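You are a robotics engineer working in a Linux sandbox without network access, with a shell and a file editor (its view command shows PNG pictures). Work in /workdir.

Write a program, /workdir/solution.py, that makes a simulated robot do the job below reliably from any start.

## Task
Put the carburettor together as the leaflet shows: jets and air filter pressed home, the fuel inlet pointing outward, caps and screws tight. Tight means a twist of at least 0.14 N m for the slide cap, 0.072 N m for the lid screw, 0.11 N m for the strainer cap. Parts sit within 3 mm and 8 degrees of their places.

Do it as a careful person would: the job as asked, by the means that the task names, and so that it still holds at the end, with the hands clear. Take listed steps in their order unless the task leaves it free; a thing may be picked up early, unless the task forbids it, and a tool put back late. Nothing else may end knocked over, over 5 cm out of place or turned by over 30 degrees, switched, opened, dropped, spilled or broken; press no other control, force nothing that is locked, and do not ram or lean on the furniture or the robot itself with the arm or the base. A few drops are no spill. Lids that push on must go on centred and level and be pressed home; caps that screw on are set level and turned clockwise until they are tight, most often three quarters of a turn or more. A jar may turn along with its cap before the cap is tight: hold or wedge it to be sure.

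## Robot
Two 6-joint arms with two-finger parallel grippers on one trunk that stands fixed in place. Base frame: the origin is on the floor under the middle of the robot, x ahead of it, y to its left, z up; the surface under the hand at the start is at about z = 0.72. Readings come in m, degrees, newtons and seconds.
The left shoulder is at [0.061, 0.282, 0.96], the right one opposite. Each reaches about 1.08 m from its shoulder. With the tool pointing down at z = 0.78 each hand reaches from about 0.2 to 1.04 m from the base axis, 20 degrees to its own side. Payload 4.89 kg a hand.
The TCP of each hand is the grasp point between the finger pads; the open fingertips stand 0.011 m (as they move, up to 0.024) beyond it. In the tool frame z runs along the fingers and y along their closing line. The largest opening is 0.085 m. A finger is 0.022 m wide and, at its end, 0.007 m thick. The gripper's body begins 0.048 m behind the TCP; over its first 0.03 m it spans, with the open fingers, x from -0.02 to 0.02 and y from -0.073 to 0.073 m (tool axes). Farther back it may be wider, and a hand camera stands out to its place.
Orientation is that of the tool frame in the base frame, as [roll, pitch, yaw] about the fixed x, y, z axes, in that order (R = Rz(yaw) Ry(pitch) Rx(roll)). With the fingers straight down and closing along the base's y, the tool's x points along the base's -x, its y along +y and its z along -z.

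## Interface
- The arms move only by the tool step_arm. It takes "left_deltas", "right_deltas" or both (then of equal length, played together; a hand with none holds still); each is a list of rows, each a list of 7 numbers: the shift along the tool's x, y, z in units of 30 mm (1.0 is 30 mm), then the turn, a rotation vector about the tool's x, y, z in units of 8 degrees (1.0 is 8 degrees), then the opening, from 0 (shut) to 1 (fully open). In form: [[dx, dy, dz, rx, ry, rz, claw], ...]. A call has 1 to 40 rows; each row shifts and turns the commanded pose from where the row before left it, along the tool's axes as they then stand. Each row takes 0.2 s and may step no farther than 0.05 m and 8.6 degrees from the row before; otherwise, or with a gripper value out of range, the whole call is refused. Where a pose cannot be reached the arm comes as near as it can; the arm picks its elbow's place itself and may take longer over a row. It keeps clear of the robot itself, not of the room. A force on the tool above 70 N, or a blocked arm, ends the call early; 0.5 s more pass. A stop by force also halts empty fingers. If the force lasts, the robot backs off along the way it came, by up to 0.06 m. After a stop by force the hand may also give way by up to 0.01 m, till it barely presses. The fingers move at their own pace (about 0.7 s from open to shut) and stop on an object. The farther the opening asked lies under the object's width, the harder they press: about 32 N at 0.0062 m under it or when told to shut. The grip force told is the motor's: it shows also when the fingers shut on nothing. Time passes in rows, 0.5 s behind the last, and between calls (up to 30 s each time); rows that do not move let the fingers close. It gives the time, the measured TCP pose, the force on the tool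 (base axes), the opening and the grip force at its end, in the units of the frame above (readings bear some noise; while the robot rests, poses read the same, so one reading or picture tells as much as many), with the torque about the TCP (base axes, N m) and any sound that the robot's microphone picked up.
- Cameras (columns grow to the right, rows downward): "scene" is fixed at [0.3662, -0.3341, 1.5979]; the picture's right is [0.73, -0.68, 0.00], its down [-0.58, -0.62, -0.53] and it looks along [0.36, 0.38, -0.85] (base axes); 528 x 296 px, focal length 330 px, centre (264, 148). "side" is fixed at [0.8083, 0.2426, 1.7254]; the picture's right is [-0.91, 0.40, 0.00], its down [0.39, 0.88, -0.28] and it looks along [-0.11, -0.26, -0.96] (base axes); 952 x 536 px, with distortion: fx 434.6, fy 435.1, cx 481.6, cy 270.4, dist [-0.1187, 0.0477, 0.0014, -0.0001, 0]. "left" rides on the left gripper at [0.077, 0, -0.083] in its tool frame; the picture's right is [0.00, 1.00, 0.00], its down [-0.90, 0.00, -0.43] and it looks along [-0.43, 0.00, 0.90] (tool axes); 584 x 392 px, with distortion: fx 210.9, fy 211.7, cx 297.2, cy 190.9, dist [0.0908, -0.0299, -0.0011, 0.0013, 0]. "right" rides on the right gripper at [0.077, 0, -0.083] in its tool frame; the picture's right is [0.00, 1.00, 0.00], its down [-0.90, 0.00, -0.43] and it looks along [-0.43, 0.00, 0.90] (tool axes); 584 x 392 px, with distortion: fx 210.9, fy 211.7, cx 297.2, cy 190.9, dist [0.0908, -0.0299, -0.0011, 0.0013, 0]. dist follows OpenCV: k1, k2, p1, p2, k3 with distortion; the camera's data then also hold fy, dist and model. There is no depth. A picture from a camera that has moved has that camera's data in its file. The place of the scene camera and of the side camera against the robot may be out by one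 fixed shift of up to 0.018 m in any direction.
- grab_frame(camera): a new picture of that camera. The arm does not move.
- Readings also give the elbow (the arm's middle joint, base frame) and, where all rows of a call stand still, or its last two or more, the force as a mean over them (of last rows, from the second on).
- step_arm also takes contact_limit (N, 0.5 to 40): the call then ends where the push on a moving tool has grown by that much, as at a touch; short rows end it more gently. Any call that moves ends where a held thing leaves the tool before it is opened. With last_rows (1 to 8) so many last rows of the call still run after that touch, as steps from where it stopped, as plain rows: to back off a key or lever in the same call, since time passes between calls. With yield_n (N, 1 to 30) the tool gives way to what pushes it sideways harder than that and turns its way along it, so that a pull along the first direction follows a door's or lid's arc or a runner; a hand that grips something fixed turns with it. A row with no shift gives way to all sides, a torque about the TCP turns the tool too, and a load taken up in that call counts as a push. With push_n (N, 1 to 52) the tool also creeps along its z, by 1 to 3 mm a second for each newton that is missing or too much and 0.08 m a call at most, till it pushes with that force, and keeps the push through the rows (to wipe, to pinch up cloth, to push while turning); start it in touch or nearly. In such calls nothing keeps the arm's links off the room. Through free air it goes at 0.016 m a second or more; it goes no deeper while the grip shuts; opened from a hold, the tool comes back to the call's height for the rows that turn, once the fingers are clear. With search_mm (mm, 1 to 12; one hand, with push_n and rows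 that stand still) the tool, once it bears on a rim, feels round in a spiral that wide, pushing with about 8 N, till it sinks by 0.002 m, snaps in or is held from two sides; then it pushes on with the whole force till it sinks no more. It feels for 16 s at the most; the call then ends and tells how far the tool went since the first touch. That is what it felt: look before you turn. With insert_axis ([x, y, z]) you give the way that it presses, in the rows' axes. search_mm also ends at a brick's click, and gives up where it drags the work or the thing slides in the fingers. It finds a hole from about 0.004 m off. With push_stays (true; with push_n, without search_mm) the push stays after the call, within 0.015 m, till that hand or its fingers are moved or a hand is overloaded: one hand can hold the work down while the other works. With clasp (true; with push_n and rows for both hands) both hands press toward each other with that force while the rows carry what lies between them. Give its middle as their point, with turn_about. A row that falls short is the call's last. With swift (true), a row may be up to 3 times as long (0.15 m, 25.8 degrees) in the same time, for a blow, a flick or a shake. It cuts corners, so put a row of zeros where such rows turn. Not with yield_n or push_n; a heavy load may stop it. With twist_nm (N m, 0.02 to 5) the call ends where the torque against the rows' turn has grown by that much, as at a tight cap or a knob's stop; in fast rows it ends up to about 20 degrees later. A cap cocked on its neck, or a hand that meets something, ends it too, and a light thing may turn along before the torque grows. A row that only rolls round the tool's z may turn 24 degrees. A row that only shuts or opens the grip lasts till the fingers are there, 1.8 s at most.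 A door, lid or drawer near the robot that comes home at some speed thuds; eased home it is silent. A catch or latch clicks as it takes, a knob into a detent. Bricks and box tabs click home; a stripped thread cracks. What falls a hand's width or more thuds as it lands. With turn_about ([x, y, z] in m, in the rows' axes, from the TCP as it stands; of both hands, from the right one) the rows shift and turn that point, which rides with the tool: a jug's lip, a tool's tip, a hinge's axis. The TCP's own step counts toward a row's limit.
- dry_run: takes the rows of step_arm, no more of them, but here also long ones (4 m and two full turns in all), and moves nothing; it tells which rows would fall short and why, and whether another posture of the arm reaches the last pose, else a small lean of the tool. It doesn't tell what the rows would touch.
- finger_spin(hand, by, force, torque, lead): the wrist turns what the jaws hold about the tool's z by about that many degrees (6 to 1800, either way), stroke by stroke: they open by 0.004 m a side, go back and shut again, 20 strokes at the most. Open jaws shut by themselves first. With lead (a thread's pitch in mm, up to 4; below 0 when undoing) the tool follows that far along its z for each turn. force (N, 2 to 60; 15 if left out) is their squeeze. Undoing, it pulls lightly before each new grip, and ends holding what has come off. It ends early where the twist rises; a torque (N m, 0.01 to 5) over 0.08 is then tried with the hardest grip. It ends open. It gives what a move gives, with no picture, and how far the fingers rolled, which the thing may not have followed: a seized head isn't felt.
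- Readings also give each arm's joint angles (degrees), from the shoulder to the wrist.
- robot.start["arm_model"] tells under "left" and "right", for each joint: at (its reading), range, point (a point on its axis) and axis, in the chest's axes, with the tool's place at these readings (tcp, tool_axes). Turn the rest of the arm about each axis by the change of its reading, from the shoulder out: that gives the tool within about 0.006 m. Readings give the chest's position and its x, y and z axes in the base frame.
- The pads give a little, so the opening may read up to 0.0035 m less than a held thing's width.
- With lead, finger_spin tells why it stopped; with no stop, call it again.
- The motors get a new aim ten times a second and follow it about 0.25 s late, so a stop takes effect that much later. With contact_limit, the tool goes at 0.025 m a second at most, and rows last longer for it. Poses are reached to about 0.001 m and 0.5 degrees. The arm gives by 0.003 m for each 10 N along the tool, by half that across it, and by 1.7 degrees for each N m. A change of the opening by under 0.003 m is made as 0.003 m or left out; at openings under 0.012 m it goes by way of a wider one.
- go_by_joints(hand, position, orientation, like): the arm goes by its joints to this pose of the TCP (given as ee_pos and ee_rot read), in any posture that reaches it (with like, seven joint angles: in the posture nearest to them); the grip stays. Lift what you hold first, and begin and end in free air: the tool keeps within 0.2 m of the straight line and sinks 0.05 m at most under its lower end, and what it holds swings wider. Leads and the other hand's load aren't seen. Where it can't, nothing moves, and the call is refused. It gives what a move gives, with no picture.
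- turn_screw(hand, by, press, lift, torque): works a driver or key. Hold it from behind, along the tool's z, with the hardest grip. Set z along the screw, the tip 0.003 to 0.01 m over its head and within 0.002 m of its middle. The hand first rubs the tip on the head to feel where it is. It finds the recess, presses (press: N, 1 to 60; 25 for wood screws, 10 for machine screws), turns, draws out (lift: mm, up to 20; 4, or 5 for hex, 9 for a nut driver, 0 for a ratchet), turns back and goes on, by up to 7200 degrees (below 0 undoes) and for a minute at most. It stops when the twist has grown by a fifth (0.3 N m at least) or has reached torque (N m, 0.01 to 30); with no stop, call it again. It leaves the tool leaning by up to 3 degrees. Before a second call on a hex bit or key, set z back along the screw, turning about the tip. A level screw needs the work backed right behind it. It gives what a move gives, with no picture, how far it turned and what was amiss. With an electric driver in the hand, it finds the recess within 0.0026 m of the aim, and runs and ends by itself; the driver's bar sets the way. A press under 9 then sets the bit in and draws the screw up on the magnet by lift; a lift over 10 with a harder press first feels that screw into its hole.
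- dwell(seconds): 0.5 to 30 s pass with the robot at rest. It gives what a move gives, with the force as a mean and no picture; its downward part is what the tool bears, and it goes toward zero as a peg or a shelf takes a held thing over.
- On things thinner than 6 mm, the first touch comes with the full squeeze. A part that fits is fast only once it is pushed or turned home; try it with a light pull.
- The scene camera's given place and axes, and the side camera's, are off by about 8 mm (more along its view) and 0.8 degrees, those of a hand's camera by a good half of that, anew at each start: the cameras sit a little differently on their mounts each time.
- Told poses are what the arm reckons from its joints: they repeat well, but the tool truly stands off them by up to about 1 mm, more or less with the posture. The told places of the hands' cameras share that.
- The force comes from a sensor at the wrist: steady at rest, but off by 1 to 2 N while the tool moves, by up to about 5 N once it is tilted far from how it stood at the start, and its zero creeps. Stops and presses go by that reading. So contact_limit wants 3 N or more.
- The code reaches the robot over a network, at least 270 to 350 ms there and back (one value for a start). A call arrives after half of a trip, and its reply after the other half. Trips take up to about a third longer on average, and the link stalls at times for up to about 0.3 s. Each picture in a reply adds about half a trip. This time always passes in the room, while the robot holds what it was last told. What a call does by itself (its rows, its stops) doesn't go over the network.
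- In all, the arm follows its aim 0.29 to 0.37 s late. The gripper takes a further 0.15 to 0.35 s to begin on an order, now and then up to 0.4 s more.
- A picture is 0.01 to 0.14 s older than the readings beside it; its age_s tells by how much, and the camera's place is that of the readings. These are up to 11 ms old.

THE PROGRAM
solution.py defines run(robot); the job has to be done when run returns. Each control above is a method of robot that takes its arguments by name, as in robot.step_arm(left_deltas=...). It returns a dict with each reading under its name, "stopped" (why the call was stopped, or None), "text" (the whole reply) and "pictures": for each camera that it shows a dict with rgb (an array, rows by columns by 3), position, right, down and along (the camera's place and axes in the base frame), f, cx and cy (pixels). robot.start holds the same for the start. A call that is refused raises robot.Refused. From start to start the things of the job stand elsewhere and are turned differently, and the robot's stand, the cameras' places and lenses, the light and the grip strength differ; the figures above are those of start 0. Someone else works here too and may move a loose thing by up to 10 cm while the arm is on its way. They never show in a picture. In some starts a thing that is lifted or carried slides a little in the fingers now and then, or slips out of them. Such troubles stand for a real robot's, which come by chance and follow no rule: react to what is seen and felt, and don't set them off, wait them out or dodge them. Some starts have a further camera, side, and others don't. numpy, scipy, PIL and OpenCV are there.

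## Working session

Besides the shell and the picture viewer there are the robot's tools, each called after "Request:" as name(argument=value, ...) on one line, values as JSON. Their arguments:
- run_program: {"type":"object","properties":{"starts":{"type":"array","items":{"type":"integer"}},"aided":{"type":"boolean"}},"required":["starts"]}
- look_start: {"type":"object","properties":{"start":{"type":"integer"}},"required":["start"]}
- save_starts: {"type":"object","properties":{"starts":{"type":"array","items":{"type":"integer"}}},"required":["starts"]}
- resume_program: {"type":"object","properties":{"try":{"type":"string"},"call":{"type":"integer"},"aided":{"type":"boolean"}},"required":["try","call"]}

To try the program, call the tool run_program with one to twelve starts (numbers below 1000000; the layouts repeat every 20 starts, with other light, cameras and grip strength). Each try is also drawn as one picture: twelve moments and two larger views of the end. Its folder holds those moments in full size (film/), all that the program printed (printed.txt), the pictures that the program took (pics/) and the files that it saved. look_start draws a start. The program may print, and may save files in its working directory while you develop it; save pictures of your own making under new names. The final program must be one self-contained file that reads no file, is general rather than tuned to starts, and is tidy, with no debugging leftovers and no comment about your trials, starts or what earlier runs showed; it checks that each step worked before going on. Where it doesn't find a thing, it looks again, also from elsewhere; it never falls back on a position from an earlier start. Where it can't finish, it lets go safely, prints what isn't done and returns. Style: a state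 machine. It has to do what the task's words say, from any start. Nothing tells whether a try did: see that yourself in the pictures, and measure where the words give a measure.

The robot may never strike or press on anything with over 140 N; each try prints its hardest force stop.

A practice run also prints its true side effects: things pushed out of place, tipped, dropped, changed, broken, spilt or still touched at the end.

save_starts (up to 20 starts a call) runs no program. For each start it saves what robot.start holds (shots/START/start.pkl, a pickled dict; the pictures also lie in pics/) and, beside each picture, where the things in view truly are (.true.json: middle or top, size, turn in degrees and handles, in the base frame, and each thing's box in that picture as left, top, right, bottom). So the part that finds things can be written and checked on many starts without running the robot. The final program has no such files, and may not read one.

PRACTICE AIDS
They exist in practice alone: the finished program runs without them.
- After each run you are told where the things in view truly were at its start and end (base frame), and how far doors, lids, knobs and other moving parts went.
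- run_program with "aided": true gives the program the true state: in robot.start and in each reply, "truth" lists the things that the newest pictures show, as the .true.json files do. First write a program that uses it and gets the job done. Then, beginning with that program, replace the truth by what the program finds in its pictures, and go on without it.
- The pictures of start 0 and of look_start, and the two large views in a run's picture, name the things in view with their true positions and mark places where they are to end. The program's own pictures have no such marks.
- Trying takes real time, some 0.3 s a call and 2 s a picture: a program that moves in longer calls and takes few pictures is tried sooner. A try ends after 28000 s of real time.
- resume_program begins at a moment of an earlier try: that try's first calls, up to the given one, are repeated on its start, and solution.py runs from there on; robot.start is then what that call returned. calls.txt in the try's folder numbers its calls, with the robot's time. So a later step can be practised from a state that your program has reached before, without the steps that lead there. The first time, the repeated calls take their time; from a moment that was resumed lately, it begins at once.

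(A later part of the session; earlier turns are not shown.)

```bash
cd /workdir && cat src/c_vision.py src/d_find.py
```

```text
# ----------------------------------------------------------------------------------------- vision

CHANNEL_WEIGHTS = np.float32([1.0, 3.0, 1.8])


@dataclass
class Solid:
    """A shape in its place."""
    shape: Shape
    pose: Pose

    @property
    def middle(self):
        return self.pose(self.shape.middle)

    @property
    def skin(self):
        return self.pose(self.shape.skin)

    def flipped(self):
        return Solid(self.shape, self.pose * Pose(2 * self.shape.middle, turn(X, 180)))

    def hides(self, eye, points):
        ranges, _ = self.shape.cast(self.pose.local(eye), self.pose.local(points))
        return ranges < length(points - eye) - 0.8 * MM


class View:
    """A picture of a hand camera, white-balanced so that the board's wood has no colour."""

    def __init__(self, picture, mount, wood, tool, width):
        axes = np.transpose([picture["right"], picture["down"], picture["along"]])
        self.told = Pose(picture["position"], Rotation.from_matrix(axes).as_matrix())
        self.pose = self.told * mount
        self.focal = np.array([picture["f"], picture.get("fy", picture["f"])])
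        self.centre = np.array([picture["cx"], picture["cy"]])
        self.lens = np.array(picture.get("dist", np.zeros(5)), float)
        self.rgb = picture["rgb"]
        self.fingers, self.width = Solid(gripper(width), tool), width
        self.clear = self.unmasked(self.fingers.shape.pieces[:9], tool, 5)
        self.balance(wood)

    def unmasked(self, pieces, pose, border=3):
        """Ones where the pieces do not cover the picture."""
        mask = np.ones(self.rgb.shape[:2], np.float32)
        for piece in pieces:
            pixels = self.project(pose(piece.cage), limit=6.0)
            pixels = pixels[pixels[:, 0] > -5000]
            if len(pixels) > 2:
                cv2.fillConvexPoly(mask, cv2.convexHull(np.int32(np.round(pixels))), 0)
        return cv2.erode(mask, np.ones((border, border), np.uint8))

    def without(self, solids):
        """The same view, blind to what the solids cover; wood and green paint cannot pass for a part."""
        other = copy.copy(self)
        for solid in solids:
            pieces = [piece for piece in solid.shape.pieces if piece.colour not in (WOOD, GREEN)]
            other.clear = other.clear * self.unmasked(pieces, solid.pose)
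        return other

    def balance(self, wood):
        """Derives a brightness and two colour channels, in which edges mix linearly."""
        def channels(rgb):
            red, green, blue = cv2.split(rgb.astype(np.float32) / np.float32(wood))
            return cv2.merge([(red + green) / 2, red - green, blue - green])

        self.wood = wood
        self.soft = cv2.GaussianBlur(channels(self.rgb), (0, 0), 0.7)
        unusual = contrast(self.soft, channels(cv2.medianBlur(np.ascontiguousarray(self.rgb), 61)))
        self.unusual = unusual ** 2 / (unusual ** 2 + 0.15)
        self.grains = {}

    def grain(self, blur):
        """Edge strength from 0 to 1, as a vector at twice the edge's angle, spread over blur pixels."""
        if not self.grains:
            across, upward = (cv2.Sobel(self.soft * CHANNEL_WEIGHTS, -1, *order) / 4 for order in ((1, 0), (0, 1)))
            power = dot(across, across) + dot(upward, upward) + 1e-9
            strength = np.sqrt(power) / (self.soft[..., 0] + 0.15)
            strength = np.maximum(strength - 0.7 * cv2.medianBlur(strength, 5).clip(0, 0.06), 0)
            doubled = cv2.merge([dot(across, across) - dot(upward, upward), 2 * dot(across, upward)])
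            self.grains[0] = doubled * (strength / (strength + 0.15) / power)[..., None]
        if blur not in self.grains:
            self.grains[blur] = cv2.GaussianBlur(self.grains[0], (0, 0), blur) * (1 + blur / 4)
        return self.grains[blur]

    def project(self, points, pose=None, limit=3.0):
        q = (pose or self.pose).local(points)
        depth = np.maximum(q[..., 2], 1e-4)
        x, y = q[..., 0] / depth, q[..., 1] / depth
        square = x * x + y * y
        r = np.minimum(square, 2.0)
        k1, k2, p1, p2, k3 = self.lens
        gain = 1 + r * (k1 + r * (k2 + r * k3))
        u = x * gain + 2 * p1 * x * y + p2 * (r + 2 * x * x)
        v = y * gain + 2 * p2 * x * y + p1 * (r + 2 * y * y)
        return np.where((square < limit)[..., None], np.stack([u, v], -1) * self.focal + self.centre, -9999.0)

    def rays(self, pixels):
        matrix = np.array([[self.focal[0], 0, self.centre[0]], [0, self.focal[1], self.centre[1]], [0, 0, 1]])
        flat = cv2.undistortPoints(np.reshape(pixels, (-1, 1, 2)).astype(float), matrix, self.lens)[:, 0]
        return unit(np.c_[flat, np.ones(len(flat))]) @ self.pose.R.T

    def on_level(self, pixels, z):
        rays = self.rays(pixels)
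        return self.pose.p + rays * ((z - self.pose.p[2]) / np.minimum(rays[:, 2], -0.05))[:, None]

    def sees(self, points):
        return sample(self.clear, self.project(points)) > 0.5

    def across(self, points, normals):
        """Where edge points lie in the picture, and the direction across the edge there."""
        pixels = self.project(points)
        along = unit(self.project(points + 1e-4 * np.cross(normals, unit(points - self.pose.p))) - pixels)
        across = np.stack([-along[..., 1], along[..., 0]], -1)
        return pixels, across * np.sign(dot(across, self.project(points + 1e-4 * normals) - pixels))[..., None]


def sample(image, pixels, smooth=cv2.INTER_LINEAR):
    """The image's values at any array of pixel positions; zero outside."""
    flat = np.reshape(pixels, (-1, 2)).astype(np.float32)
    padded = np.pad(flat, ((0, -len(flat) % 512 or 512), (0, 0))).reshape(-1, 512, 2)
    values = cv2.remap(image, padded, None, smooth).reshape(-1, *image.shape[2:])
    return values[:len(flat)].reshape(pixels.shape[:-1] + image.shape[2:])


def contrast(a, b):
    """How far two samples differ for their brightness; colour counts for more, as shadows spare it."""
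    change = (a - b) * CHANNEL_WEIGHTS
    return length(change) / ((a[..., 0] + b[..., 0]) / 2 + 0.15)


@dataclass
class Edges:
    """Edges found in one view for points of a model."""
    view: View
    points: np.ndarray
    found: np.ndarray
    across: np.ndarray
    weight: np.ndarray

    def misses(self, pose, camera=None):
        return dot(self.view.project(pose(self.points), camera) - self.found, self.across) * self.weight


def visible_outline(view, solid, others=()):
    outline = solid.shape.outline(solid.pose.local(view.pose.p))
    points = solid.pose(outline.points)
    height, width = view.clear.shape
    pixels = view.project(points)
    keep = np.all((pixels > 4) & (pixels < [width - 5, height - 5]), 1)
    for other in (view.fingers, *others):
        keep[keep] = ~other.hides(view.pose.p, points[keep])
    return outline[keep]


def find_edges(view, outline, pose, reach):
    """Looks across each edge of the outline, reach pixels to either side, for the picture's own edge."""
    pixels, across = view.across(pose(outline.points), outline.normals @ pose.R.T)
    steps = np.arange(-reach - 0.75, reach + 0.76, 0.25)
    line = sample(view.soft, pixels[:, None] + steps[:, None] * across[:, None], cv2.INTER_CUBIC)
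    change = length((line[:, 4:] - line[:, :-4]) * CHANNEL_WEIGHTS)
    strength = change / (line[:, :, 0].mean(1, keepdims=True) + 0.15)
    middle, offsets = strength[:, 1:-1], steps[3:-3]
    peaks = (middle >= strength[:, :-2]) & (middle > strength[:, 2:])
    merit = peaks * np.sqrt(middle) * np.exp(-0.5 * (offsets / reach) ** 2)
    rows, best = np.arange(len(merit)), merit.argmax(1)
    low, top, high = (strength[rows, best + k] for k in range(3))
    offset = offsets[best] + 0.125 * (high - low) / np.maximum(2 * top - low - high, 1e-6)
    keep = (merit[rows, best] > 0) & (top > 0.03)
    weight = np.sqrt(top / (top + 0.1))
    return Edges(view, outline.points[keep], (pixels + offset[:, None] * across)[keep], across[keep], weight[keep])


def robust_step(misses, spread, drift, scale):
    """Minimises misses(step), heeding outliers little, while drift + step stays within its spread."""
    step = np.zeros(len(spread))
    base = misses(step)
    slopes = np.stack([(misses(1e-5 * e) - base) / 1e-5 for e in np.eye(len(spread))], 1)
    for _ in range(6):
        weight = 1 / (1 + ((base + slopes @ step) / scale) ** 2)
        normal = (slopes.T * weight) @ slopes + np.diag(1 / spread ** 2)
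        step = -np.linalg.solve(normal, (slopes.T * weight) @ base + drift / spread ** 2)
    return step


def spread(shift_mm, turn_degrees):
    return np.r_[np.ones(3) * shift_mm * MM, np.ones(3) * np.radians(turn_degrees)]


def refine(solid, views, freedom, others=(), reaches=(3, 2, 1.5, 1.2)):
    """Fits the solid's pose to the edges in the views; also gives the share of its edges that were found."""
    centre = Pose(solid.shape.middle)
    guess = now = solid.pose * centre
    back = centre.inverse()
    outlines = []
    for count, reach in enumerate(reaches):
        if count % 2 == 0:
            outlines = [visible_outline(view, Solid(solid.shape, now * back), others) for view in views]
        edges = [find_edges(view, outline, now * back, reach) for view, outline in zip(views, outlines)]
        now = now.nudged(robust_step(lambda step: np.concatenate([e.misses(now.nudged(step) * back) for e in edges]),
                                     freedom, guess.step_to(now), 0.3 * reach))
    hits = sum(np.sum(np.abs(e.misses(now * back)) < 0.7 * e.weight) for e in edges)
    return Solid(solid.shape, now * back), hits / max(sum(len(o.points) for o in outlines), 30)


def register(view, body, screens):
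    """Corrects the camera's place by where the picture shows the carburettor body."""
    apparent, share = refine(Solid(BODY, body), [view], spread(1, 0.1), screens, (2.5, 1.5))
    if share > 0.3:
        view.pose = body * apparent.pose.inverse() * view.pose
    return view


def best_match(view, outline, pose, reach):
    """Where an outline's points lie in the picture once it is shifted and scaled onto the edges."""
    def merit(depth, shifts):
        pixels, across = view.across(pose(outline.points) + depth * sight, outline.normals @ pose.R.T)
        at = pixels + shifts[:, None]
        strength = contrast(sample(view.soft, at + across), sample(view.soft, at - across))
        score = np.mean(strength / (strength + 0.25), 1)
        return score.max(), shifts[score.argmax()], at[score.argmax()]

    def grid(half, step):
        return np.array(list(itertools.product(np.arange(-half, half + 0.1, step), repeat=2)))

    sight = unit(pose(outline.points).mean(0) - view.pose.p)
    shift = max((merit(depth, grid(reach, 1.5)) for depth in (-8 * MM, 0, 8 * MM)), key=lambda m: m[0])[1]
    return max((merit(depth, shift + grid(4, 1)) for depth in np.arange(-16, 17, 2) * MM), key=lambda m: m[0])[2]


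def calibrate(views, body, mount):
    """Solves for the camera's seat on the hand and the body's place from views of the body."""
    freedom = np.r_[spread(3, 0.1), spread(20, (0.005, 0.005, 5))]
    for count, reach in enumerate((None, 4, 3, 3, 2, 2, 1.5, 1.5, 1.2, 1.2)):
        if count in (0, 1, 5):
            outlines = [visible_outline(view, Solid(BODY, body)) for view in views]
        if reach is None:
            edges = []
            for view, outline in zip(views, outlines):
                few = outline[::len(outline.points) // 150 + 1]
                points, moved = few.points, best_match(view, few, body, 24)
                edges += [Edges(view, points, moved, np.tile(e, (len(points), 1)), 1.0) for e in np.eye(2)]
        else:
            edges = [find_edges(view, outline, body, reach) for view, outline in zip(views, outlines)]
        drift = np.r_[Pose().step_to(mount), 0, 0, 0, Pose().step_to(body)[3:5], 0]
        step = robust_step(lambda s: np.concatenate([e.misses(body.nudged(s[6:]), e.view.told * mount.nudged(s[:6]))
                                                     for e in edges]), freedom, drift, 0.3 * (reach or 10))
        mount, body = mount.nudged(step[:6]), body.nudged(step[6:])
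        for view in views:
            view.pose = view.told * mount
    misses = np.concatenate([np.abs(e.misses(body)) / e.weight for e in edges])
    return mount, body, np.sum(misses < 0.7) / sum(len(o.points) for o in outlines)


def find_plate(view, level):
    """How clearly the view shows the body's green plate, and the body's rough place."""
    cell = 4 * MM
    xs, ys = np.arange(0.3, 1.0, cell), np.arange(-0.5, 0.5, cell)
    pixels = view.project(np.stack(np.broadcast_arrays(xs[:, None], ys, level + 8 * MM), -1))
    red, green, blue = cv2.split(sample(view.rgb.astype(np.float32), pixels) + 8)
    greenness = np.clip(np.log(green / red) + 0.5 * np.log(green / blue), -0.1, 0.3) * sample(view.clear, pixels)
    cells = np.arange(-32, 33) * cell
    cells = np.stack(np.broadcast_arrays(cells[:, None], cells, 4 * MM), -1)
    found = []
    for yaw in range(-40, 41, 2):
        gap = BODY.pieces[0].distance(cells @ turn(Z, yaw))
        inside, around = gap < 0, (gap > 0) & (gap < 0.03)
        scores = cv2.filter2D(greenness, -1, np.float32(inside / inside.sum() - around / around.sum()))
        i, j = np.unravel_index(scores.argmax(), scores.shape)
        found.append((scores[i, j], Pose((xs[i], ys[j], level), turn(Z, yaw))))
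    return max(found, key=lambda option: option[0])


def wood_colour(views, body):
    """The board's colour as this camera renders it."""
    spots = body(np.array(list(itertools.product(np.arange(-140, 111, 10), np.arange(-250, 251, 10), [0]))) * MM)
    spots = spots[BODY.distance(body.local(spots)) > 0.03]
    return np.median(np.vstack([sample(view.rgb.astype(np.float32), view.project(spots[view.sees(spots)]))
                                for view in views]), 0)


# ---------------------------------------------------------------------------------- finding parts

# The tint of each colour against the wood: red less green, blue less green, and their spreads.
TINTS = np.float32([(0, 0, 9, 9), (0.15, -0.55, 0.22, 0.22), (-0.15, 0.29, 0.1, 0.15), (-0.11, 0.07, 0.08, 0.14),
                    (0.65, 0, 0.3, 0.25), (-0.45, 0, 0.2, 0.25), (0.02, -0.03, 0.07, 0.09), (-0.1, 0.1, 0.2, 0.25)])


def likeness(samples, colour):
    """How well samples of a view match a colour, from 0 to 1."""
    tint = TINTS[colour]
    off = (samples[..., 1:] / (samples[..., :1] + 0.05) - tint[..., :2]) / tint[..., 2:]
    return np.exp(-0.5 * dot(off, off))


class Ground:
    """The height of whatever loose parts may rest on, on a grid around the body."""

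    CORNER, CELL, SIZE = np.array([-0.4, -0.56]), MM, (700, 1120)

    def __init__(self):
        self.heights = np.full(self.SIZE, -BOARD_THICKNESS)
        cells = np.moveaxis(np.indices(self.SIZE), 0, -1) * self.CELL + self.CORNER
        for piece in (BOARD, BODY.pieces[0], *(shape.pieces[0] for shape in FITTINGS)):
            middle = np.full(self.SIZE + (1,), (piece.z0 + piece.z1) / 2)
            self.heights[piece.distance(np.concatenate([cells, middle], -1)) < 0] = piece.z1

    def under(self, points):
        index = np.int32(np.round((points[..., :2] - self.CORNER) / self.CELL))
        return self.heights[np.clip(index[..., 0], 0, self.SIZE[0] - 1), np.clip(index[..., 1], 0, self.SIZE[1] - 1)]

    def rest(self, shape, middles, axes):
        """The middles, in the body's frame, lowered or raised until the shape just touches."""
        skin = middles[:, None] + (shape.feelers - shape.middle) @ np.swapaxes(axes, 1, 2)
        return middles + np.max(self.under(skin) - skin[..., 2], 1)[:, None] * Z


def edge_fit(view, points, normals, colours, blur):
    """For outlines in many poses: how well each point lies on an edge of its colour, and whether it is in sight."""
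    inward = normals * (-(1.4 + blur / 2) * length(view.pose.p - points[:, :1]) / view.focal[0])[..., None]
    pixels, inner = view.project(points), view.project(points + inward)
    x, y = np.moveaxis(unit(inner - pixels), -1, 0)
    grain = sample(view.grain(blur), pixels)
    edge = np.maximum(grain[..., 0] * (x * x - y * y) + grain[..., 1] * 2 * x * y, 0)
    return edge * likeness(sample(view.soft, inner), colours) - 0.1, sample(view.clear, inner)


def resemblance(shape, middles, axes, views, blur=0):
    """For many poses at once, how much more of the shape's edges and colours the views show than chance would."""
    total, weights = np.zeros(len(middles)), 0.3
    for view in views:
        distance = length(view.pose.p - middles)
        toward = (view.pose.p - middles) / distance[:, None]
        local = np.einsum("nij,ni->nj", axes, toward)
        polar = np.minimum(angle(local, Z) // 10, 17)
        bearing = 0 if shape.is_round else np.round(np.degrees(np.arctan2(local[:, 1], local[:, 0])) / 20) % 18
        keys, which = np.unique(np.int32(polar * 18 + bearing), return_inverse=True)
        stock = [shape.stock_outline(divmod(int(key), 18)) for key in keys]
        points, normals, colours, extent = (np.stack(column)[which] for column in zip(*stock))
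        placed = np.swapaxes(frame(axes[..., 2], toward + 1e-6 * X) if shape.is_round else axes, 1, 2)
        fit, seen = edge_fit(view, middles[:, None] + points @ placed, normals @ placed, colours, blur)
        nearness = 0.2 / distance.mean()
        total, weights = total + extent * nearness * np.mean(fit * seen, 1), weights + nearness * seen.mean()
    return total / weights


def best_views(views, point, count=4):
    """The nearest views that show the point."""
    around = point + np.vstack([0 * Z, heading(np.arange(0, 360, 60)) * 8 * MM])
    showing = [view for view in views if np.sum(view.sees(around)) > 3]
    return sorted(showing, key=lambda view: length(view.pose.p - point))[:count]


def likely_spots(kind, views, room, count, around=None):
    """Places, in the body's frame, where the views agree that something of the part's colour stands."""
    xs, ys = np.arange(-0.36, 0.22, 3 * MM), np.arange(-0.48, 0.54, 3 * MM)
    if around:
        (x, y, _), radius = room.body.local(around[0]), around[1]
        xs, ys = (c + np.arange(-radius, radius, 3 * MM) for c in (x, y))
    cells = np.stack(np.broadcast_arrays(xs[:, None], ys, 0.0), -1)
    cells[..., 2] = GROUND.under(cells) + kind.spot_height
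    points = room.body(cells)
    total, seen = np.zeros(cells.shape[:2]), np.zeros(cells.shape[:2])
    for view in views:
        marks = view.unusual * likeness(view.soft, kind.colour) * view.clear
        marks = cv2.GaussianBlur(marks, (0, 0), kind.shape.reach * 250)
        marks -= 0.7 * cv2.blur(marks, (int(kind.shape.reach * 4000),) * 2)
        pixels = view.project(points)
        weight = sample(view.clear, pixels) * (0.2 / length(points - view.pose.p)) ** 4
        total, seen = total + weight * np.sqrt(np.maximum(sample(marks, pixels), 0)), seen + weight
    response = np.float32(total / (seen + 0.3))
    response[(room.leaflet.local(points)[..., 0] > 5 * MM) & (LEAFLET.distance(room.leaflet.local(points)) < 0.01)] = 0
    window = np.ones((2 * int(kind.shape.reach / (4 * MM)) + 1,) * 2, np.uint8)
    peaks = (response == cv2.dilate(response, window)) & (response > 0.1)
    return cells[peaks][np.argsort(-response[peaks])[:count]]


def attitudes(kind, on_edge):
    """Axes in which a part may come to rest; on an edge it may lean any way."""
    tilts = set(kind.tilts) | ({18, 36, 54, 72, 108, 126, 144} if on_edge else set())
    if not kind.shape.is_round:
        tilts = [tilt for tilt in tilts if tilt < 40]
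    spins = [0] if kind.shape.is_round else range(0, 360, 15)
    return np.array([turn(heading(bearing), tilt) @ turn(Z, spin) for tilt in tilts for spin in spins
                     for bearing in np.arange(0, 360, 20 / max(np.sin(np.radians(tilt)), 0.05)
                                              * (1 if kind.shape.is_round else 1.5))])


def match_at(kind, spot, views, room):
    """The best resting pose for the part near a spot, with its score."""
    shape, body = kind.shape, room.body
    views = best_views(views, body(spot))
    if len(views) < 2:
        return 0.0, None

    def scores(middles, axes, slack, using=views):
        middles = GROUND.rest(shape, middles, axes)
        blur = round(slack * view_scale * 2) / 2
        inside_leaflet = LEAFLET.distance(room.leaflet.local(body(middles))) < -3 * MM
        return middles, resemblance(shape, body(middles), body.R @ axes, using, blur) - inside_leaflet

    view_scale = views[0].focal[0] / length(views[0].pose.p - body(spot))
    surroundings = spot + heading(np.arange(0, 360, 20))[:, None] * np.linspace(0, shape.reach, 5)[:, None]
    on_edge = np.ptp(GROUND.under(surroundings)) > 0
    step = max(2 * MM, shape.reach / 6)
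    shifts = np.array(list(itertools.product(range(-3, 4), range(-3, 4), [0]))) * step
    shifts, axes = shifts[length(shifts) < 3.2 * step], attitudes(kind, on_edge)
    middles, axes = np.tile(spot + shifts, (len(axes), 1)), np.repeat(axes, len(shifts), 0)
    score = np.concatenate([scores(middles[k:k + 2000], axes[k:k + 2000], step / 2, views[:2])[1]
                            for k in range(0, len(axes), 2000)])
    best = np.argsort(-score)[:24]
    middles, axes = middles[best], axes[best]
    for shrink, survivors in ((1.0, 16), (0.7, 12), (0.5, 8), (0.35, 6), (0.25, 4), (0.18, 3), (0.12, 2), (0.08, 1)):
        brood = 240 // len(axes)
        jitter = RANDOM.normal(size=(len(axes) * brood, 6)) * shrink * (np.arange(len(axes) * brood) % brood > 0)[:, None]
        twist = Rotation.from_rotvec(jitter[:, 3:] * np.radians([8, 8, 8] if on_edge else [0, 0, 8]))
        axes = twist.as_matrix() @ np.repeat(axes, brood, 0)
        middles, score = scores(np.repeat(middles, brood, 0) + 0.6 * step * jitter[:, :3], axes,
                                max(shrink - 0.25, 0) * step / 2)
        best = score.reshape(-1, brood).argmax(1) + np.arange(0, len(score), brood)
        best = best[np.argsort(-score[best])[:survivors]]
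        middles, axes, score = middles[best], axes[best], score[best]
    return score[0], Solid(shape, body * Pose(middles[0] - axes[0] @ shape.middle, axes[0]))


def slipped(solid, tool, views, outlines, extent):
    """The best of many guesses at how a part has slid or swivelled between the pads."""
    pivot = tool((finger_reach(0) - 5 * MM) * Z)
    usual = np.array([4 * MM, 0.6 * MM, 4 * MM, min(0.17, 5 * MM / solid.shape.reach)])
    steps = np.zeros((1, 4))
    for shrink, blur, survivors in ((extent, 2, 30), (0.4, 1.5, 20), (0.25, 1, 10), (0.15, 0.5, 5), (0.08, 0, 1)):
        steps = np.repeat(steps, 600 // len(steps), 0)
        steps = np.vstack([np.zeros(4), steps + RANDOM.normal(size=steps.shape) * usual * shrink])
        turns = Rotation.from_rotvec(steps[:, 3:] * tool.R[:, 1]).as_matrix().swapaxes(1, 2)
        shifts = pivot + steps[:, :3] @ tool.R.T
        merit = -0.02 * np.minimum(length(steps / usual * 4), 3)
        for view, outline in zip(views, outlines):
            if len(outline.points) > 5:
                points = (solid.pose(outline.points) - pivot) @ turns + shifts[:, None]
                merit += edge_fit(view, points, outline.normals @ solid.pose.R.T @ turns, outline.inner, blur)[0].mean(1)
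        best = np.argsort(-merit)[:survivors]
        steps, moved = steps[best], Pose(shifts[best[0]], turns[best[0]].T) * Pose(-pivot) * solid.pose
    return Solid(solid.shape, moved)


def track(solid, tool, views, screens):
    """Finds a held part again, trusting that it sits as before unless the views say otherwise."""
    outlines = [visible_outline(view, solid, screens) for view in views]
    outlines = [outline[::len(outline.points) // 80 + 1] for outline in outlines]
    guesses = [solid] + [slipped(solid, tool, views, outlines, extent) for extent in (0.4, 1.0, 1.8)]
    fits = [refine(guess, views, spread(1, 1.5), screens, (2, 1.5, 1.2, 1.2)) for guess in guesses]
    return max(fits, key=lambda fit: fit[1] - min(0.1, 0.02 * length(fit[0].skin - solid.skin).max() / MM))


def openness(solid, views):
    """Above zero where the views show the rim of the solid's bore, below zero where they ought to but do not."""
    piece, evidence = solid.shape.pieces[0], 0.0
    ring, normals, _ = piece.loops(MM)[1]
    outward = solid.pose.axis * (1 if piece.mouths[0] == piece.z1 else -1)
    points = solid.pose(ring + piece.mouths[0] * Z)
    for view in views:
        if angle(outward, view.pose.p - points[0]) < 70 and view.sees(points).all():
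            pixels, across = view.across(points, normals @ solid.pose.R.T)
            steps = [sample(view.soft, pixels + k * across) for k in (-1.5, -0.5, 0.5, 1.5)]
            evidence += np.median(np.max([contrast(a, b) for a, b in zip(steps, steps[2:])], 0)) - 0.2
    return evidence


def find_leaflet(views, guess):
    """Slides and turns the leaflet on the bench until its foot and sides lie on the steps in brightness."""
    def merit(pose, rim, inward):
        points, total = pose(np.stack([rim + step * MM * inward for step in (2, -2, -10)])), 0.0
        for view in views:
            pixels = view.project(points)
            light, seen = sample(view.soft, pixels)[..., 0] + 0.05, sample(view.clear, pixels).min(0)
            total += np.sum(seen * np.clip(np.log(light[0] / light[1:].max(0)), -0.1, 0.4))
        return total

    half = LEAFLET.size[1]
    foot = np.linspace(-0.7 * half * Y, 0.7 * half * Y, 40)
    sides = np.vstack([np.linspace(0.01 * Z, 0.2 * Z, 20) + side * half * Y for side in (-1, 1)])
    for shift, degrees, count in ((3 * MM, 1.5, 14), (0.7 * MM, 0.3, 4)):
        guess = max((guess.nudged(np.r_[i * shift, 0, 0, 0, 0, np.radians(j * degrees)])
                     for i, j in itertools.product(range(-count, count + 1), repeat=2)),
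                    key=lambda pose: merit(pose, foot, Z))
    return max((guess.shifted(guess.R[:, 1] * shift) for shift in np.arange(-0.08, 0.08, 2 * MM)),
               key=lambda pose: merit(pose, sides, -np.sign(sides) * Y))


def find(kind, views, room, around=None, count=8):
    """The best match for a kind of part in the views, with its score."""
    found = [match_at(kind, spot, views, room) for spot in likely_spots(kind, views, room, count, around)]
    score, solid = max(found, key=lambda match: match[0], default=(0.0, None))
    if solid and kind.shape in (SLIDE, STRAINER_CAP):
        solid = max(solid, solid.flipped(), key=lambda way: openness(way, best_views(views, solid.middle)))
    if solid and kind.two_ended and solid.pose.axis[2] < 0:
        solid = solid.flipped()
    return score, solid


GROUND = Ground()
```

```bash
cd /workdir && cat src/e_arm.py src/f_parts.py
```

```text
# ------------------------------------------------------------------------------------ arms and room

UPPER_ARM, FOREARM, WRIST_OFFSET, WRIST_LINK, HAND_LENGTH = 0.425, 0.392, 0.134, 0.0998, 0.2422
CAMERA = np.array([0.077, 0.0, -0.083])
FULL_OPENING = 0.085
STIFFNESS = 2500.0


def down(yaw):
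    """Tool axes with the fingers straight down; at yaw 0 the camera is on the robot's side."""
    return frame(-Z, -heading(yaw))


class Room:
    """All that the arms must keep clear of, placed from the carburettor body."""

    def __init__(self, parts):
        self.body = self.leaflet = None
        self.parts = parts

    def solids(self, skip=()):
        fixed = [Solid(shape, self.body) for shape in [BODY] + FITTINGS]
        return fixed + [part.solid for part in self.parts if part.solid and not part.holder and part not in skip]

    def cloud(self, skip=()):
        return np.vstack([solid.skin for solid in self.solids(skip)])

    def floor_gap(self, points):
        local = self.body.local(points)
        return np.min([piece.distance(local) for piece in (BOARD, BENCH, BODY.pieces[0])], 0)

    def furniture_gap(self, points):
        local = self.body.local(points)
        return np.minimum(np.min([piece.distance(local) for piece in (WALL, *CLUTTER)], 0),
                          LEAFLET.distance(self.leaflet.local(points)))

    def height(self, point):
        """How high a point is over the board."""
        return self.body.local(point)[..., 2]

    def headroom(self, points):
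        """How far the points may sink before one of them meets the ground."""
        local = self.body.local(points)
        return min(np.min(local[:, 2] - GROUND.under(local + 1.5 * MM * side)) for side in (X, -X, Y, -Y))


class Hand:
    """One arm: its readings, its kinematics, collision-free travel and its camera."""

    def __init__(self, robot, side, room):
        self.robot, self.side, self.room = robot, side, room
        self.sign = 1 if side == "left" else -1
        self.shoulder = np.add(robot.start["chest position"], robot.start["arm_model"][side]["point"][0])
        self.other = None
        self.mount, self.wood, self.offset = Pose(), np.array([150.0, 115.0, 75.0]), np.zeros(3)
        self.load, self.grip, self.lost = None, None, False
        self.read(robot.start)
        self.aim, self.opening = self.pose, FULL_OPENING

    def read(self, reply):
        """Takes over a reply's readings; offset makes both arms agree on where the body is."""
        side = self.side
        axes = Rotation.from_euler("xyz", reply[side + "_ee_rot"], degrees=True).as_matrix()
        self.pose = Pose(reply[side + "_ee_pos"] + self.offset, axes)
        self.force, self.moment = np.array(reply[side + "_wrist_force"]), np.array(reply[side + "_moment"])
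        self.width, self.reply = reply[side + "_gripper_width"], reply
        return reply

    @property
    def fingers(self):
        return Solid(gripper(self.width), self.pose)

    @property
    def tips(self):
        return self.pose(finger_reach(self.width) * Z)

    @property
    def held(self):
        return Solid(self.load.shape, self.pose * self.load.pose)

    def hold(self, solid):
        self.load = Solid(solid.shape, self.pose.inverse() * solid.pose)

    # Kinematics

    def wrist_axes(self, p, pointing):
        """The arm's heading, its sideways axis and the middle wrist axis for a tool place and direction."""
        x, y, _ = p - HAND_LENGTH * pointing - self.shoulder
        ahead = heading(np.degrees(np.arctan2(y, x) + self.sign * np.arcsin(WRIST_OFFSET / max(np.hypot(x, y), 0.14))))
        sideways = np.cross(Z, ahead)
        return ahead, sideways, unit(np.cross(pointing, sideways))

    def roll(self, pose):
        """The last joint's angle, counted anticlockwise as seen from the wrist."""
        zero = -self.wrist_axes(pose.p, pose.axis)[2]
        return np.degrees(np.arctan2(dot(np.cross(zero, pose.R[:, 0]), -pose.axis), dot(zero, pose.R[:, 0])))

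    def rolled(self, p, pointing, roll):
        return Pose(p, turn(-pointing, roll) @ frame(pointing, -self.wrist_axes(p, pointing)[2]))

    def links(self, pose):
        """Balls (x, y, z, radius) that fill the arm at this tool pose; None where it cannot be reached."""
        ahead, sideways, middle = self.wrist_axes(pose.p, pose.axis)
        wrist = pose.p - HAND_LENGTH * pose.axis
        bend = wrist - WRIST_LINK * middle
        out, up = dot(bend - self.shoulder, ahead), bend[2] - self.shoulder[2]
        cosine = (out ** 2 + up ** 2 - UPPER_ARM ** 2 - FOREARM ** 2) / (2 * UPPER_ARM * FOREARM)
        if not -0.85 < cosine < 0.97 or abs(self.roll(pose)) > 168 or abs(dot(sideways, pose.axis)) > 0.93:
            return None
        elbow_angle = np.arccos(cosine)
        lean = np.arctan2(out, up) - np.arctan2(FOREARM * np.sin(elbow_angle), UPPER_ARM + FOREARM * cosine)
        pitch = np.degrees(lean + elbow_angle - np.arctan2(dot(middle, ahead), middle[2])) + 90
        if not 10 < pitch < 230:
            return None
        outward = self.sign * sideways
        elbow = self.shoulder + UPPER_ARM * (np.sin(lean) * ahead + np.cos(lean) * Z)
        knuckle = bend + WRIST_OFFSET * outward
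        bones = [(self.shoulder - 0.138 * outward, elbow - 0.138 * outward, 0.065, 6), (elbow, knuckle, 0.05, 8),
                 (knuckle + 0.008 * outward, bend, 0.052, 4), (bend - 0.015 * middle, wrist, 0.052, 3),
                 (wrist - 0.015 * pose.axis, wrist + 0.09 * pose.axis, 0.05, 4)]
        return np.vstack([np.c_[np.linspace(a, b, n), np.full(n, radius)] for a, b, radius, n in bones])

    def checker(self, skip=(), width=None, floor=True, carrying=True, rival_pose=None, meeting=False):
        """A function that tells how much room a tool pose has to spare, up to 2 cm; below zero is none."""
        room, other, shape = self.room, self.other, gripper(self.width if width is None else width)
        cloud, rival_pose = room.cloud(skip), rival_pose or other.pose
        rival_arm, rival_hand = other.links(rival_pose), rival_pose(gripper(other.width).skin)
        if other.load and not meeting:
            rival_hand = np.vstack([rival_hand, rival_pose(other.load.skin)])

        def spare(pose):
            balls = self.links(pose)
            if balls is None:
                return -1.0
            centres, radii, skin = balls[:, :3], balls[:, 3], pose(shape.skin)
            gaps = [0.02, np.min(np.minimum(room.furniture_gap(centres), room.floor_gap(centres)) - radii) - 8 * MM,
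                    room.furniture_gap(skin).min() - 2 * MM,
                    room.floor_gap(skin if floor else skin[shape.skin[:, 2] < -0.01]).min(),
                    np.min(length(skin[::4, None] - centres[6:14]) - radii[6:14]) - 0.02,
                    np.min(length(rival_hand[::9, None] - centres) - radii) - 0.02,
                    shape.gap_to(pose.local(rival_hand)) - (0 if meeting else 8 * MM)]
            if rival_arm is not None:
                gaps += [np.min(length(centres[:, None] - rival_arm[:, :3]) - radii[:, None] - rival_arm[:, 3]) - 0.025,
                         np.min(shape.distance(pose.local(rival_arm[:, :3])) - rival_arm[:, 3]) - 0.02]
            if min(gaps) < -0.02:
                return min(gaps)
            gaps.append(shape.gap_to(pose.local(cloud)))
            low = balls[room.height(centres) - radii < 0.15]
            if len(low):
                gaps.append(np.min(length(cloud[::15, None] - low[:, :3]) - low[:, 3]) - 8 * MM)
            if self.load and carrying:
                carried = Solid(self.load.shape, pose * self.load.pose)
                gaps += [room.floor_gap(carried.skin[::3]).min(), room.furniture_gap(carried.skin[::3]).min(),
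                         carried.shape.gap_to(carried.pose.local(cloud)),
                         carried.shape.gap_to(carried.pose.local(rival_hand))]
            return min(gaps)

        return spare

    # Motion

    def leg(self, start, goal, step=0.035, degrees=7.0):
        """Poses along a straight line on which the wrist rolls the way that its joint allows."""
        rolls, tip = (self.roll(start), self.roll(goal)), angle(start.axis, goal.axis)
        count = int(max(1, length(goal.p - start.p) / step + 1, (tip + abs(rolls[1] - rolls[0])) / degrees + 1))
        while True:
            poses = [start] + [self.rolled(start.p + t * (goal.p - start.p),
                                           turn(np.cross(start.axis, goal.axis), t * tip) @ start.axis,
                                           rolls[0] + t * (rolls[1] - rolls[0]))
                                for t in np.arange(1, count + 1) / count]
            if max(length(a.step_to(b)[3:]) for a, b in zip(poses, poses[1:])) < np.radians(degrees + 1):
                return poses[1:]
            count += 1 + count // 4

    def routes(self, start, goal):
        """Ways from one pose to another as lists of corners, the shorter ones first."""
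        yield [goal]
        for height, drawn, back in itertools.product((0.15, 0.19, 0.25, 0.33, 0.4), (0.0, 0.08), (0.0, 0.06, 0.15)):
            ends = [pose.shifted(-drawn * pose.axis) for pose in (start, goal)]
            over = [pose.shifted(max(height - self.room.height(pose.p), 0) * (Z - back / height * X)) for pose in ends]
            middle = self.rolled((over[0].p + over[1].p) / 2 - back * X, -Z, (self.roll(start) + self.roll(goal)) / 2)
            for between in ([], [middle]):
                yield [ends[0], over[0], *between, over[1], ends[1], goal]

    def plan(self, goal):
        spare = self.checker()
        at_start, at_goal = spare(self.aim), spare(goal)
        if at_goal < 0:
            return None
        for corners in self.routes(self.aim, goal):
            def is_clear(pose):
                allowed = min(0.012, at_start + 0.15 * length(pose.p - self.aim.p) - 1.5 * MM,
                              at_goal + 0.15 * length(pose.p - goal.p) - 1.5 * MM)
                return spare(pose) >= allowed

            if all(map(is_clear, corners)) and all(
                    is_clear(pose) for a, b in zip([self.aim] + corners, corners) for pose in self.leg(a, b, 0.015, 8)):
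                return corners
        return None

    def send(self, poses, rest=2, **options):
        """Plays the poses as rows, then rests; returns why the robot stopped short, if it did."""
        rows = []
        for pose in poses:
            step = self.aim.inverse() * pose
            rows.append([*(step.p / 0.03), *(Rotation.from_matrix(step.R).as_rotvec(degrees=True) / 8)])
            self.aim = pose
        rows = [[float(v) for v in (*row, self.opening / FULL_OPENING)] for row in rows + [[0] * 6] * rest]
        for first in range(0, len(rows), 40):
            reply = self.read(self.robot.step_arm(**{self.side + "_deltas": rows[first:first + 40]}, **options))
            if reply["stopped"]:
                self.aim, self.lost = self.pose, self.lost or "left the tool" in reply["stopped"]
                return reply["stopped"]
        return None

    def follow(self, corners, tolerance=0.7 * MM):
        """Moves through free air and makes up for what the arm is off at the end."""
        poses, start = [], self.aim
        for corner in corners:
            if length(start.step_to(corner)) > 1e-4:
                leg = self.leg(start, corner)
                poses += leg[:-1] + self.leg(([start] + leg)[-2], corner, 0.012) + [corner]
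            start = corner
        stopped = self.send(poses)
        for attempt in range(4):
            error = self.pose.step_to(corners[-1])
            if stopped or length(error[:3]) > 0.03:
                self.aim = self.pose
                raise Trouble(f"the {self.side} arm did not get through: {stopped or 'it fell short'}")
            if attempt == 3 or length(error[:3]) < tolerance and length(error[3:]) < np.radians(0.4):
                break
            self.aim = self.pose
            stopped = self.send(self.leg(self.aim, corners[-1]))

    def travel(self, goal, tolerance=0.7 * MM):
        corners = self.plan(goal)
        if corners is None:
            raise Trouble(f"no clear way for the {self.side} arm")
        self.follow(corners, tolerance)

    def slide(self, by, step=0.01, **options):
        """A straight move without planning, for use close to the work."""
        count = int(length(by) / step) + 1
        return self.send([self.aim.shifted(np.multiply(by, (k + 1) / count)) for k in range(count)], **options)

    def feel(self, by, force=4.0, step=0.004):
        """A slow straight move that ends at a touch; tells whether there was one."""
        return self.slide(by, step, contact_limit=force) is not None

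    def search(self, force, radius=3):
        """Feels round for the hole that the held part bears beside, and pushes it in."""
        self.send([], 6, push_n=force, search_mm=radius)
        self.aim = self.pose

    def twist(self, degrees, step=20, **options):
        """Rolls the tool clockwise as seen from the wrist."""
        count = int(abs(degrees) / step) + 1
        return self.send([self.aim * Pose(R=turn(Z, degrees * (k + 1) / count)) for k in range(count)], **options)

    def set_opening(self, width):
        width = float(np.clip(width, 0, FULL_OPENING))
        if width != self.opening:
            self.opening = width
            self.send([], 3)

    def park(self):
        place = Pose((0.38, 0.32 * self.sign, 1.04), down(0))
        if length(self.pose.step_to(place)) > 0.03:
            self.travel(place, 0.02)

    # Looking

    def view(self, picture):
        return View(dict(picture, position=picture["position"] + self.offset), self.mount, self.wood, self.pose, self.width)

    def snap(self):
        return self.view(self.robot.grab_frame(camera=self.side)["pictures"][self.side])

    def look(self, poses, margin=0.01):
        """Takes a picture from the first of the poses that can be reached safely."""
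        spare = self.checker()
        for pose in itertools.islice((pose for pose in poses if spare(pose) >= margin), 12):
            corners = self.plan(pose)
            if corners:
                self.follow(corners, 0.01)
                return self.snap()
        return None

    def look_at(self, points, directions, skip=()):
        """Takes a close picture of the points, from an early one of the directions if the view is open."""
        target, options = points.mean(0), []
        farther = max(length(points - target).max() - 0.05, 0)
        screens = self.room.solids(skip) + [self.other.fingers, Solid(LEAFLET_SHAPE, self.room.leaflet)]
        for rank, toward in enumerate(directions):
            hidden = np.any([screen.hides(target + 0.15 * toward, points) for screen in screens], 0).mean()
            for distance, bearing, off_axis in itertools.product((0.13, 0.15, 0.18, 0.22), range(1, 360, 30), (0, 12, 24)):
                axes = frame(-toward, heading(bearing)) @ turn(Y, off_axis)
                pose = Pose(target + (distance + farther) * toward - axes @ CAMERA, axes)
                cost = (distance / 0.02 + max(angle(pose.axis, -Z) - 20, 0) / 15 + abs(off_axis - 12) / 24
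                        + abs(self.roll(pose) - self.roll(self.aim)) / 120 + rank / 3 + 6 * hidden)
                options.append((cost, pose))
        return self.look(pose for _, pose in sorted(options, key=lambda option: option[0]))


# -------------------------------------------------------------------------------- parts and grips

SCREW_TRAVEL = 4 * MM
DROP, PRESS, CAP, FLANGE, TOOL = "drop", "press", "cap", "flange", "tool"
READY, PASSING, ROUGH = "ready", "passing", "rough"
PAD = 11 * MM


@dataclass(eq=False)
class Part:
    """A loose thing: how it looks, how it is gripped and where it belongs. Heights count from its foot."""
    name: str
    shape: Shape
    colour: int             # the colour that first gives it away
    spot_height: float      # how high that colour stands over the ground
    tilts: tuple            # how it may rest on flat ground, in degrees from upright
    top: tuple              # for the grip from above: where the fingertips end, and its width there
    stem: tuple             # for the grip that passes it on: where the fingers end, and its width there
    belly: tuple            # where it is easiest to take, and its width there
    fit: str                # how it is secured
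    seat: tuple             # where its foot belongs, in the body's frame
    entry: float            # how high its foot is as it first meets the carburettor
    release: float          # how high its foot is as the fingers let go
    crown: float            # how high a fingertip is that touches it once it is home
    torque: float = 0.0     # the twist that it is tightened to
    two_ended: bool = False
    solid: Solid = None     # where it was last seen
    holder: "Hand" = None
    done: bool = False
    tight: bool = False

    def __post_init__(self):
        for name in ("spot_height", "top", "stem", "belly", "seat", "entry", "release", "crown"):
            setattr(self, name, np.multiply(getattr(self, name), MM))


def make_parts():
    """The parts in the leaflet's order."""
    screws = [Part(f"{side} lid screw", SCREW, GREY, 4, (80, 180), (13.8, 8.7), (10.5, 4), (16, 8.7),
                   DROP, (x, 54, 71), 80, 70.5, 89, 0.18) for side, x in (("near", -30), ("far", 30))]
    return [
        Part("throttle slide", SLIDE, BRASS, 16, (0, 90, 180), (26, 19), (23, 19), (18, 19),
             DROP, (0, 0, 42), 85.5, 61, 85.5),
        Part("spring", SPRING, GREY, 12, (0, 90), (22, 11), (20, 11), (16, 11),
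             DROP, (0, 0, 56), 85.5, 65, 88, two_ended=True),
        Part("slide cap", SLIDE_CAP, GREY, 12, (0, 146), (4, 34), (6, 34), (7, 34),
             CAP, (0, 0, 78), 88, 81, 100, 0.2),
        Part("main jet", MAIN_JET, BRASS, 5, (84,), (26, 11), (20.5, 5.3), (30, 11),
             PRESS, (14, -34, 41.5), 64.5, 48, 78.4),
        Part("idle jet", IDLE_JET, BRASS, 4, (90,), (18.5, 8), (13.5, 4), (22.5, 8),
             PRESS, (-14, -34, 49.5), 64.5, 55, 78.4),
        Part("float", FLOAT, CREAM, 20, (0, 90), (16, 30), (13, 30), (12, 30),
             DROP, (0, 54, 40), 76.8, 62.5, 74),
        Part("gasket", GASKET, RED, 8, (0,), (-5, 48), (0, 48), (0, 48),
             FLANGE, (0, 54, 73.3), 78.5, 78.8, 76.8, two_ended=True),
        Part("lid", LID, GREY, 8, (0,), (23.5, 18), (0, 48), (28, 18),
             FLANGE, (0, 54, 74.8), 76.8, 74.8, 106.8),
        *screws,
        Part("screwdriver", SCREWDRIVER, GREEN, 22, (86.5,), (170, 32), (162, 32), (155, 32),
             TOOL, (0, 0, 0), 89, 89, 0),
        Part("strainer", STRAINER, CREAM, 12, (0, 90), (12, 12), (10, 12), (10, 12),
             DROP, (0, 54, 87), 106.8, 96.3, 107, two_ended=True),
        Part("strainer cap", STRAINER_CAP, BRASS, 12, (0, 90, 180), (8, 26), (6, 26), (9.5, 26),
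             CAP, (0, 54, 98), 106.8, 101, 117, 0.16),
        Part("air filter", FILTER, GREY, 40, (0, 90), (30, 56), (26, 56), (28, 56),
             PRESS, (-52, 0, 60), 72.3, 68, 103)]


@dataclass
class Grip:
    """A way to take a part: what it serves, the tool's pose and the widths shut and open."""
    purpose: str
    pose: Pose
    width: float
    cost: float = 0.0
    opening: float = 0.0
    grounded: bool = False


def tips_at(point, axes, width):
    """The tool pose that puts the middle between the fingertips at a point."""
    return Pose(point - finger_reach(width) * axes[:, 2], axes)


def ready_grips(part, solid):
    """Grips along the part's axis, with which it can be fitted; the deeper, the better."""
    height, width = part.top
    if part.shape is GASKET:
        ways = itertools.product((-20, 20, 160, 200), (-5 * MM, 5 * MM), [0])
    else:
        ways = itertools.product(range(0, 360, 90 if part.fit == TOOL else 15), [0], (0, 0.15, 0.3))
    for spin, shift, shallower in ways:
        along = solid.pose.R @ heading(spin)
        point = solid.pose((height + shallower * (part.shape.skin[:, 2].max() - height)) * Z) + shift * along
        yield Grip(READY, tips_at(point, frame(-solid.pose.axis, along), width), width, 7 * shallower)


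def foot_grips(part, solid):
    """Grips on the foot of a part that stands on its head."""
    height, width = part.stem
    for spin in range(0, 360, 15):
        axes = frame(solid.pose.axis, solid.pose.R @ heading(spin))
        yield Grip(PASSING, tips_at(solid.pose(min(height, 12 * MM) * Z), axes, width), width)


def return_grips(part, solid):
    """Grips across the screwdriver's handle, from the side that lay upward."""
    height, width = part.stem
    for forward, flip in itertools.product((0, 5, 10, 15), (1, -1)):
        axes = frame(-solid.pose.R[:, 0], flip * solid.pose.axis)
        point = solid.pose((height - PAD - forward * MM) * Z) + axes[:, 2] * width / 3
        yield Grip(PASSING, tips_at(point, axes, width), width, forward / 10)


def crosswise(axis, leans, pitches):
    """Tool axes, near to straight down, whose fingers close across an axis; each with its lean and pitch."""
    level = unit(np.cross(Z, axis + 1e-6 * X))
    for lean, pitch, flip in itertools.product(leans, pitches, (1, -1)):
        closing = flip * turn(axis, lean) @ level
        pointing = turn(closing, pitch) @ unit(dot(Z, closing) * closing - Z)
        yield frame(pointing, np.cross(closing, pointing)), lean, pitch


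def sunk(grip, room, deepest):
    """Pushes a grip along the fingers as far as the ground allows, and tells how far that is."""
    fingers = np.vstack([gripper(width).skin for width in (grip.width, grip.width + 10 * MM)])
    fingers = fingers[fingers[:, 2] > 0]
    depth = min(deepest, (room.headroom(grip.pose(fingers)) - 0.3 * MM) / -grip.pose.axis[2])
    grip.pose, grip.grounded = grip.pose.shifted(depth * grip.pose.axis), depth < deepest
    return depth


def stem_grips(part, solid, room):
    """Grips across a lying part that leave its head free for the other hand."""
    height, width = part.stem
    axis = solid.pose.axis
    for axes, lean, pitch in crosswise(axis, (0, 8, -8, 16, -16, 26, -26), (0, 8, -8, 16, -16, 26, -26, 38, -38)):
        rise = -dot(axis, axes[:, 2])
        if abs(rise) < 0.3:
            edge = solid.pose((height - 12 * MM * max(rise, 0) - 3 * MM * abs(rise)) * Z)
            grip = Grip(PASSING, tips_at(edge - PAD * np.sign(dot(axis, axes[:, 0])) * axes[:, 0], axes, width), width)
            depth = sunk(grip, room, width / 3 + 3 * MM)
            depth = min(depth, depth - 6 * MM * rise)
            grip.cost = (abs(lean) + abs(pitch)) / 16 + 3 * abs(rise) + 2 * max(2 - depth / MM, 0)
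            if depth > 0.9 * MM:
                yield grip


def rough_grips(part, solid, room):
    """Any grips that will do to lift a part out of an awkward place."""
    height, width = part.belly
    axis, extent = solid.pose.axis, np.ptp(part.shape.skin[:, 2])
    ways = [(axes, solid.pose(height * Z), width, abs(lean) + abs(pitch))
            for axes, lean, pitch in crosswise(axis, (0, 12, -12, 24, -24), (0, 15, -15))]
    if abs(axis[2]) < 0.3 and extent < 0.06:
        ways += [(frame(turn(axis, lean) @ -Z, flip * np.cross(axis, Z)), solid.middle, extent, 20 + abs(lean))
                 for lean in (0, 15, -15) for flip in (1, -1)]
    for (axes, point, width, slant), shift in itertools.product(ways, (0, 4, -4, 7.5, -7.5)):
        grip = Grip(ROUGH, tips_at(point + shift * MM * axes[:, 0], axes, width), width, slant / 16 + abs(shift) / 5)
        if sunk(grip, room, 5 * MM) > 1.5 * MM:
            yield grip


def lies_between(grip, solid):
    """Whether the pads would close on the part at the expected width and on nothing wider."""
    x, y, z = grip.pose.local(solid.skin).T
    between = (np.abs(x) < PAD) & (z < finger_reach(grip.width))
    return between.any() and np.abs(y[between]).max() < grip.width / 2 + 2.2 * MM


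def best_grip(hand, part, grips):
    """The grip with the most room around it, and how wide to open for it; None if there is no room."""
    best, best_merit = None, -np.inf
    checkers = {}
    for grip in sorted(grips, key=lambda grip: grip.cost):
        if best_merit >= 8 - grip.cost:
            break
        if not lies_between(grip, part.solid):
            continue
        for slack in (12 * MM, 8 * MM, 5 * MM):
            opening = min(grip.width + slack, FULL_OPENING)
            if opening not in checkers:
                checkers[opening] = hand.checker([part], opening, floor=not grip.grounded)
            spare = min(checkers[opening](grip.pose.shifted(-back * grip.pose.axis)) for back in (0, 0.015, 0.04))
            merit = min(spare / MM, 5) + slack / (4 * MM) - grip.cost
            if spare > 0.6 * MM and merit > best_merit:
                best, best_merit, grip.opening = grip, merit, opening
            if spare > 5 * MM or spare < -5 * MM:
                break
    return best
```

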